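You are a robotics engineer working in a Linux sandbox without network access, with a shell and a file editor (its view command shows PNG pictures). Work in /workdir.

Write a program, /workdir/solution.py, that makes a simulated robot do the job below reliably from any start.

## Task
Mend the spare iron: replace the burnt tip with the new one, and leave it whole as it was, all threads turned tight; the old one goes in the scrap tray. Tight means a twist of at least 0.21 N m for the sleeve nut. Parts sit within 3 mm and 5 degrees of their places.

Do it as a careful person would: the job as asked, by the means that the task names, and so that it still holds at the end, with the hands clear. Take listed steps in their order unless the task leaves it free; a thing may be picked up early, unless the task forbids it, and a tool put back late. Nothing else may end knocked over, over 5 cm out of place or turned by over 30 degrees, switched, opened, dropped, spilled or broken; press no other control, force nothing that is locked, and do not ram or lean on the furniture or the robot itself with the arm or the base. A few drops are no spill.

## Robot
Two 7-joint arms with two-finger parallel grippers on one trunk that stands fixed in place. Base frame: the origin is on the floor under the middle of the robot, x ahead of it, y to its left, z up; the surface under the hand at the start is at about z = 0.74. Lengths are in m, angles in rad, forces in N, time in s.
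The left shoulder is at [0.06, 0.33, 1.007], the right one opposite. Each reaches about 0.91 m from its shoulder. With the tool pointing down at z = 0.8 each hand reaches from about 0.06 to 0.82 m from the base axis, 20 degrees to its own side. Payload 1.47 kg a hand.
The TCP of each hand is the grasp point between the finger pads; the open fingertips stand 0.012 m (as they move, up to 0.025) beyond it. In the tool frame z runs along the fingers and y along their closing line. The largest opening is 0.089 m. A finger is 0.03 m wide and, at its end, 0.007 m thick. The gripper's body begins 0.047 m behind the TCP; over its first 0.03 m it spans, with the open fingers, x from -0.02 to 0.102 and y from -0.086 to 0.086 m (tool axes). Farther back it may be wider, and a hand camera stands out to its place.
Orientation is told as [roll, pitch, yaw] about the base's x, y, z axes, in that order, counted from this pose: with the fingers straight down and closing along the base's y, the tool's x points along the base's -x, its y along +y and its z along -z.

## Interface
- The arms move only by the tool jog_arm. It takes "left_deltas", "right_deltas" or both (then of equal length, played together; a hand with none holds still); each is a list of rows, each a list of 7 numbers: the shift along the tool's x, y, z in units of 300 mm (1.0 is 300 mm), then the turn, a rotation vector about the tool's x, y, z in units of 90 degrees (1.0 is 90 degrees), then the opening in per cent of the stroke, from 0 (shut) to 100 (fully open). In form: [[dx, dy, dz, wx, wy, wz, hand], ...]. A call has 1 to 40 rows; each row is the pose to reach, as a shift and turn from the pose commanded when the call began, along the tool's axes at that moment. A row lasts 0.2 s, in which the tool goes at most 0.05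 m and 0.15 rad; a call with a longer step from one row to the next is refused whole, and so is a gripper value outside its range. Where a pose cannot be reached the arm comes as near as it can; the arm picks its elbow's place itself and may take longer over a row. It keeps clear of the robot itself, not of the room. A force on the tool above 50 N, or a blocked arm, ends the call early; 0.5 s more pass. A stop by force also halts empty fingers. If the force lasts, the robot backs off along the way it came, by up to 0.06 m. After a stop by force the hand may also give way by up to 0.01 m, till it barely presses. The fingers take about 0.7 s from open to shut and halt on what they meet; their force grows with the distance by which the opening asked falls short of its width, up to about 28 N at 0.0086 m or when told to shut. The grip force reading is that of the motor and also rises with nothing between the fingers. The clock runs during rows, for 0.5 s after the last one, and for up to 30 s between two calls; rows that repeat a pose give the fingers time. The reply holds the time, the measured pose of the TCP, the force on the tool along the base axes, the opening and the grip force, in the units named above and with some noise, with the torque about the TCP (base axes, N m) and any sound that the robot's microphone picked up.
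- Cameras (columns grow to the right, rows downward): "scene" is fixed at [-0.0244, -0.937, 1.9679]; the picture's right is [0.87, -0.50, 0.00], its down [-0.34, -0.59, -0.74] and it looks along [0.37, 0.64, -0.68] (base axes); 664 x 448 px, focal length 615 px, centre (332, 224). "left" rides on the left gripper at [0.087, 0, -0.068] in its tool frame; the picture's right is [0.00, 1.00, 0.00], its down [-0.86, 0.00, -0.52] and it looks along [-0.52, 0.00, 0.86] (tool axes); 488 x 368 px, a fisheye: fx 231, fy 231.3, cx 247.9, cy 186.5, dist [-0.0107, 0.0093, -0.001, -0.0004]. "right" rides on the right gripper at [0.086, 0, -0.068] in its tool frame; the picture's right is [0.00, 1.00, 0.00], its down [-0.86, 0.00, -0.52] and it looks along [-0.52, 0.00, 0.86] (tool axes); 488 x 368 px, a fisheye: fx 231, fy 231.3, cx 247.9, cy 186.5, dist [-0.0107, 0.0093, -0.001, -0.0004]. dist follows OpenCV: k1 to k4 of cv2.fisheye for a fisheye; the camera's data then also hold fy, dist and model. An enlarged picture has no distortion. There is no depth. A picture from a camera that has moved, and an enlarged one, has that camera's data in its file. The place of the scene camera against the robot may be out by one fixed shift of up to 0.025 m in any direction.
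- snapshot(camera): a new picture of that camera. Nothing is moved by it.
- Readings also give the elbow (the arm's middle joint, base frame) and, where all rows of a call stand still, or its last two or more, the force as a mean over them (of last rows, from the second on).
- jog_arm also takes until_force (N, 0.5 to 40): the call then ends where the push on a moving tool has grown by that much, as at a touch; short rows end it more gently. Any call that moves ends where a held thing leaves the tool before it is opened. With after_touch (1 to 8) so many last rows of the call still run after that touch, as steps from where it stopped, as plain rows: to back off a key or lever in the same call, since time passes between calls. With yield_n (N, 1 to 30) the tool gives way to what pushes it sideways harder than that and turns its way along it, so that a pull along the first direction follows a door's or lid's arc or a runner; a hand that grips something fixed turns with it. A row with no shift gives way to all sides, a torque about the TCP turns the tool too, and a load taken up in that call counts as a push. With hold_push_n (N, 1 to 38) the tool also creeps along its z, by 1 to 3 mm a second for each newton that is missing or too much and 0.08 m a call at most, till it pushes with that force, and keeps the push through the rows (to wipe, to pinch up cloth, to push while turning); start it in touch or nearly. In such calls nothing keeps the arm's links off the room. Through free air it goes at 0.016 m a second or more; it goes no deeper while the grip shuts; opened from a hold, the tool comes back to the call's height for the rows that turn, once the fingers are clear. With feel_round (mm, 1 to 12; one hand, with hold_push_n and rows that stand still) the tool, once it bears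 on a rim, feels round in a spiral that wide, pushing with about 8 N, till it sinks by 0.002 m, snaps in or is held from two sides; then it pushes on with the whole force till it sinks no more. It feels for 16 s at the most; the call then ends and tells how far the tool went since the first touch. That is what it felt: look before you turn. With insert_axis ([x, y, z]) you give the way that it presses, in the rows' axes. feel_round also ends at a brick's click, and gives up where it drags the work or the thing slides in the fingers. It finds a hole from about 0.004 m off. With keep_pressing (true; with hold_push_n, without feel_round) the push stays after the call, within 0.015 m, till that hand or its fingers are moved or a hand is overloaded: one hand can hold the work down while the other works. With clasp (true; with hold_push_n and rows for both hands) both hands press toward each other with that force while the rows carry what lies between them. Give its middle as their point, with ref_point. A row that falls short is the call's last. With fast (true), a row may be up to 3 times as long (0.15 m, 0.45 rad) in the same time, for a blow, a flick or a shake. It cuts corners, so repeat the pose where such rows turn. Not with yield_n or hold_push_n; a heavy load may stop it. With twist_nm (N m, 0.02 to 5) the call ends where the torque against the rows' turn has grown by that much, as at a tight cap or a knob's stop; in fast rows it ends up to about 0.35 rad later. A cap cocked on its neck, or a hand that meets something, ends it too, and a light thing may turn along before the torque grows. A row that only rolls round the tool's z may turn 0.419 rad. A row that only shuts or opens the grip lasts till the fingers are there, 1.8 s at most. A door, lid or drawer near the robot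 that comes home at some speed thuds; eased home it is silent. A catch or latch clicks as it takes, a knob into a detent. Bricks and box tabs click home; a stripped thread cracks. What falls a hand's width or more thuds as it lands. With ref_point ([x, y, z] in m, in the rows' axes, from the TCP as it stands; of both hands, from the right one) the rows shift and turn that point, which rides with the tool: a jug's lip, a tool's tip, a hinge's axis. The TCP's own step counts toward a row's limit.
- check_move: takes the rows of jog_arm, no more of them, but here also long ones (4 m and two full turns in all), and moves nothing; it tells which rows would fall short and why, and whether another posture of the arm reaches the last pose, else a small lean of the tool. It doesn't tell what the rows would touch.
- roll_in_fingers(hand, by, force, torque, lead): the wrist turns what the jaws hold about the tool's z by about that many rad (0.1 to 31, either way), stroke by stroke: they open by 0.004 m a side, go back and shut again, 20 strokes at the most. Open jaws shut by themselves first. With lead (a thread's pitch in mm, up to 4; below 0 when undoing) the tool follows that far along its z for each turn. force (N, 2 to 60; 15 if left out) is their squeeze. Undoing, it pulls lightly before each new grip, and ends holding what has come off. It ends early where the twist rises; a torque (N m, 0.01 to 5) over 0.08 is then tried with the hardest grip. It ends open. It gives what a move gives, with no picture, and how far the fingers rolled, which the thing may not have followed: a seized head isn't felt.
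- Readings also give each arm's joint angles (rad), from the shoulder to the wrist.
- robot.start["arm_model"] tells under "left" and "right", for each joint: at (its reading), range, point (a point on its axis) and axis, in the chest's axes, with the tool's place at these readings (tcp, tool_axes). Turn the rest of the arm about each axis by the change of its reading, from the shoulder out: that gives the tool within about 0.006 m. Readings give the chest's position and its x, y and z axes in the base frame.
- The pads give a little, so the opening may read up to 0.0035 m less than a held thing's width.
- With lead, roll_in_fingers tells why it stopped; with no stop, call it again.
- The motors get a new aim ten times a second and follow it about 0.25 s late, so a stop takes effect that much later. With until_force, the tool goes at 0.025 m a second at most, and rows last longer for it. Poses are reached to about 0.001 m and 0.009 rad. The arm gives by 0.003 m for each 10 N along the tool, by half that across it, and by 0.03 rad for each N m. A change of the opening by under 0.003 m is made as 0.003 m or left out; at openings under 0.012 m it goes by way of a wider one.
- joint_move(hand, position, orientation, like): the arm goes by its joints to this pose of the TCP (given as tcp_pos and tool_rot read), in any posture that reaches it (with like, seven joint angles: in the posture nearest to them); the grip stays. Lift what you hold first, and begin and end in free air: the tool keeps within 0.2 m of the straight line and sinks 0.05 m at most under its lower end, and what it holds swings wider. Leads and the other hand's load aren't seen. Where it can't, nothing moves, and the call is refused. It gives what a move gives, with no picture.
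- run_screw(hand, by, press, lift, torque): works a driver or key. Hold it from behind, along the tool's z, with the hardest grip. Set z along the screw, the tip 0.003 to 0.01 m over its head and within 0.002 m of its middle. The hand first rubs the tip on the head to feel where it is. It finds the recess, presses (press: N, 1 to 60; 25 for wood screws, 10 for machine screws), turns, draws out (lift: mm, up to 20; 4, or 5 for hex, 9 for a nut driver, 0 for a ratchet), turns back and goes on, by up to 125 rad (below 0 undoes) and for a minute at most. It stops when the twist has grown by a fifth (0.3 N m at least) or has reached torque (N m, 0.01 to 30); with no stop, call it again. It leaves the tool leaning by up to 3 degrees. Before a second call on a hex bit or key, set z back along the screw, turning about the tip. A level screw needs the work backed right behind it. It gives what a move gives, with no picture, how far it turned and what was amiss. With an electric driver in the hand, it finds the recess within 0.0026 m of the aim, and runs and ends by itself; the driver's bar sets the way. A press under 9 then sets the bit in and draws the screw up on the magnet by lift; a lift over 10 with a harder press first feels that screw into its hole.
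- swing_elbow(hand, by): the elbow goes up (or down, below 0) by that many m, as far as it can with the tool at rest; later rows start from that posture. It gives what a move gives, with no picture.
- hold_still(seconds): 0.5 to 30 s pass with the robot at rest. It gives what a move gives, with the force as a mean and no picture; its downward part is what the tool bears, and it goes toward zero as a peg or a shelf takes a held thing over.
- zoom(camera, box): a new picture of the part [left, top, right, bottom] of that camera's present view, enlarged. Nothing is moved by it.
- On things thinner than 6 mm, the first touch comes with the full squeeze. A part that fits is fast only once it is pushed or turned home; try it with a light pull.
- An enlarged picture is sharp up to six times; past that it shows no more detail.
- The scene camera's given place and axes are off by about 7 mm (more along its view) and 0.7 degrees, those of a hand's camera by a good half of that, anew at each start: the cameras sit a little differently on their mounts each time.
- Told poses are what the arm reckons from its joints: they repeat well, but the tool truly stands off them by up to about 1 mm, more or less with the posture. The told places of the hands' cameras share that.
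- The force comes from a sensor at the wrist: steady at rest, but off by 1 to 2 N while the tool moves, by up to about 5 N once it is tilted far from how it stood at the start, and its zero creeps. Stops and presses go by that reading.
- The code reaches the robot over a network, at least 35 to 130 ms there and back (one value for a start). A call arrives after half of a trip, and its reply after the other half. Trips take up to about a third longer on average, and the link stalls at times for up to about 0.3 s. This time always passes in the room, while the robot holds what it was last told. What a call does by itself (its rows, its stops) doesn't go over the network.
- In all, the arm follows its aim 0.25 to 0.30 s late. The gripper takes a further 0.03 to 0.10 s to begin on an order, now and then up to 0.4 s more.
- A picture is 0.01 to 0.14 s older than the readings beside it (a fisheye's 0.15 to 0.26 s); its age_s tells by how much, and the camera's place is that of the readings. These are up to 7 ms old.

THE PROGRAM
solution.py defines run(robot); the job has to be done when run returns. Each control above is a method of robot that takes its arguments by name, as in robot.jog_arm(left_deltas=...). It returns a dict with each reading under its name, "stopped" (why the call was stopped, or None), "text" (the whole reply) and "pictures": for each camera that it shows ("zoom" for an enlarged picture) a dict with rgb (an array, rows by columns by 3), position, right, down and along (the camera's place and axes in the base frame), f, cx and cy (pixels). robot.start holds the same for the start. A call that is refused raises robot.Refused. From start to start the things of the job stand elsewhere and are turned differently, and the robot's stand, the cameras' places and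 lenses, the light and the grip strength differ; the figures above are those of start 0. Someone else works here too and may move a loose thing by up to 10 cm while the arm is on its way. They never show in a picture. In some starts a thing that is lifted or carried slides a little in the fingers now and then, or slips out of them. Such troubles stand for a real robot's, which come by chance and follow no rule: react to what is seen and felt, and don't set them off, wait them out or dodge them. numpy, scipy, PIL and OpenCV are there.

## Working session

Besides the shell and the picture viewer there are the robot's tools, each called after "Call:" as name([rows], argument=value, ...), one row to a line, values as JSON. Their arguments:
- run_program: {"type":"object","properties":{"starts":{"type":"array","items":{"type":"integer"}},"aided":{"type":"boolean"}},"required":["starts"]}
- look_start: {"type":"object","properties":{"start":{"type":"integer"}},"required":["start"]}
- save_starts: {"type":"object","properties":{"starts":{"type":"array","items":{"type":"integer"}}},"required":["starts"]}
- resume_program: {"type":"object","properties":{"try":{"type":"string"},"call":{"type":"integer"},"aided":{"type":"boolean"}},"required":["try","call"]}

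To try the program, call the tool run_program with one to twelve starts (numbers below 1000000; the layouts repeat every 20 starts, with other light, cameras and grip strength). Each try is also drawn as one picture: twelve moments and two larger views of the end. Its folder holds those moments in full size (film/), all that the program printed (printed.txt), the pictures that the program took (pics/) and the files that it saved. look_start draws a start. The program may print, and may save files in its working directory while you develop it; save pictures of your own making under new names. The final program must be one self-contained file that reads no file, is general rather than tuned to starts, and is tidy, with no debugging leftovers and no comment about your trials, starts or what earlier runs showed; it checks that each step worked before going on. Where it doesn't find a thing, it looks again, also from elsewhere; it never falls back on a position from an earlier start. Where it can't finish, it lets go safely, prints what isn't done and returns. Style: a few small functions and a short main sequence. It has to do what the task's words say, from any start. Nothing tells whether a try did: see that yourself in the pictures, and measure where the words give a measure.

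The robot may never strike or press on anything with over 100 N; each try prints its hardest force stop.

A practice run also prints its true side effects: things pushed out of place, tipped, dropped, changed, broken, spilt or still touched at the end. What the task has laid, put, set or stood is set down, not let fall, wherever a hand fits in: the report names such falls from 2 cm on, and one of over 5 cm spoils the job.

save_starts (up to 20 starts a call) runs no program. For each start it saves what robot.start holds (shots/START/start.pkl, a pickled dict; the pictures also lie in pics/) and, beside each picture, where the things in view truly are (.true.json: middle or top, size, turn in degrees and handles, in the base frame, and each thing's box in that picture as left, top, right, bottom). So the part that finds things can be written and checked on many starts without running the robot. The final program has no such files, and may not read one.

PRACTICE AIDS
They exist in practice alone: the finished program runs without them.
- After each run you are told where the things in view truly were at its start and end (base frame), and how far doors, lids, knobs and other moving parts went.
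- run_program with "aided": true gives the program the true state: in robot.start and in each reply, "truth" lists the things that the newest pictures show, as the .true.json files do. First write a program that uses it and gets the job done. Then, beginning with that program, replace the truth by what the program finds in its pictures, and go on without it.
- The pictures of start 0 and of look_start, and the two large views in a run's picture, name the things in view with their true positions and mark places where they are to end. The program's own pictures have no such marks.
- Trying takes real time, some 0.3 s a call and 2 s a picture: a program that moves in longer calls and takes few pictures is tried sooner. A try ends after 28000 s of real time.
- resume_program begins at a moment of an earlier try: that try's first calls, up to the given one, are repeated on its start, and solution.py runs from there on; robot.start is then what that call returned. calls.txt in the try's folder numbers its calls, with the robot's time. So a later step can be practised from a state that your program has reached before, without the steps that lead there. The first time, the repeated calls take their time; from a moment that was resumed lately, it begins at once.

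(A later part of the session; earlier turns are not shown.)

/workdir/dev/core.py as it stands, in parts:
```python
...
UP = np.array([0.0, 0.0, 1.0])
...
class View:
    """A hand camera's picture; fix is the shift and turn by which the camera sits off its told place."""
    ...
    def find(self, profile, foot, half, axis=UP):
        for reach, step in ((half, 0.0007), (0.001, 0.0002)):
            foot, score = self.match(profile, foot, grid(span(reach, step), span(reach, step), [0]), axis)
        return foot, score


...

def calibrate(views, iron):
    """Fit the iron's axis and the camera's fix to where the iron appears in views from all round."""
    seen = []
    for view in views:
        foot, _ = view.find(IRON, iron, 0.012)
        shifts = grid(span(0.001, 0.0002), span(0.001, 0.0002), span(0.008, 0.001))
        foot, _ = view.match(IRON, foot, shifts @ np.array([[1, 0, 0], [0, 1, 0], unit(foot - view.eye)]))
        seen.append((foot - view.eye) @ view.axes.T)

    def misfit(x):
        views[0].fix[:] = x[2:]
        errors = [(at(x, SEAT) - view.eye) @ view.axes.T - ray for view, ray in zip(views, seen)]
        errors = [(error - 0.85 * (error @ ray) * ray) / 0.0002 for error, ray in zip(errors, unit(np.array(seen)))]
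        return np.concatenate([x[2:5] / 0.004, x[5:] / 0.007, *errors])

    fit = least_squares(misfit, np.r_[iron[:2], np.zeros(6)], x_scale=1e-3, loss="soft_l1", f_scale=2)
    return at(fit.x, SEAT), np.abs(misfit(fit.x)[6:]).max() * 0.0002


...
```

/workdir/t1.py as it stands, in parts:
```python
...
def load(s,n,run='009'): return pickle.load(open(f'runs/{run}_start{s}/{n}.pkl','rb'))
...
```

```bash
cd /workdir; cut -c1-700 runs/013_start5/log.txt; grep calibrate runs/012_start5/log.txt; cat > t7.py <<'E'
import sys,pickle,glob; sys.path.insert(0,'dev')
from core import *
import re
fix=np.array(eval(re.findall(r'\[[^\]]*\]',[l for l in open('runs/012_start5/log.txt') if 'calibrate' in l][0])[1]))
v=View(pickle.load(open('runs/013_start5/a.pkl','rb')),fix)
for bore in np.arange(9,12.6,0.4):
    prof=[(3,bore),(0,bore),(0,14.85),(13.75,14.85),(14.8,13.95),(14.8,7.7),(11,7.7)]
    f,s=v.find(prof,np.array([.491,.195,.7548]),0.004,-UP); print(round(bore,1),round(s,2),end='; ')
print('upright',v.find(prof,np.array([.491,.195,.74]),0.004))
cv2.imwrite('v.png',np.hstack([pickle.load(open(f'runs/013_start5/{n}.pkl','rb'))['rgb'][::-1,::-1,::-1] for n in 'ab']))
E
python t7.py
```

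```text
{'stopped': None, 'text': 'every row is in reach', 'every row is in reach': '', 'pictures': {}}
{'stopped': None, 'text': 'right hand would fall short: row 2, 3 (row 2: joint 4 at its end (1 is at the shoulder); short by 0.002 m and 0.105 rad; no clear posture reaches the last pose from here; it does with the tool turned by [0.0, -0.262, 0.0] rad about the base axes)', 'right hand would fall short': 'row 2, 3 (row 2: joint 4 at its end (1 is at the shoulder); short by 0.002 m and 0.105 rad; no clear posture reaches the last pose from here; it does with the tool turned by [0.0, -0.262, 0.0] rad about the base axes)', 'pictures': {}}
{'stopped': None, 'text': 'right hand would fall short: row 2, 3 (row 2: joint 4 at its end (1 is at the shoulder); short by 0.0 m and 0.314 rad; no clear posture reaches the last pose from here; it does with the tool turned by [-0.175, 0.105, -0.157] rad about the base axes)', 'right hand would fall short': 'row 2, 3 (row 2: joint 4 at its end (1 is at the shoulder); short by 0.0 m and 0.314 rad; no clear posture reaches the last pose from here; it does with the tool turned by [-0.175, 0.105, -0.157] rad about the base axes)', 'pictures': {}}
(0.32, -0.18) ....xxx....  ...........  
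(0.42, -0.2) ...........  ...........  
(0.32, -0.05) ...........  ...........  
(0.42, -0.08) ...........  ...........  
(0.52, -0.12) ...........  ...........  
(0.33, 0.1) ...........  ...........  
(0.5, 0.15) xx.......xx  ...xxxxx...  
<< calibrate ([0.4544, 0.0409, 0.83],0.0001393) [0.002, -0.0013, 0.003, -0.0014, 0.0007, 0.001]
9.0 0.5; 9.4 0.54; 9.8 0.58; 10.2 0.57; 10.6 0.57; 11.0 0.68; 11.4 0.58; 11.8 0.49; 12.2 0.46; upright (array([0.4905, 0.1959, 0.74  ]), np.float32(0.34664127))
```

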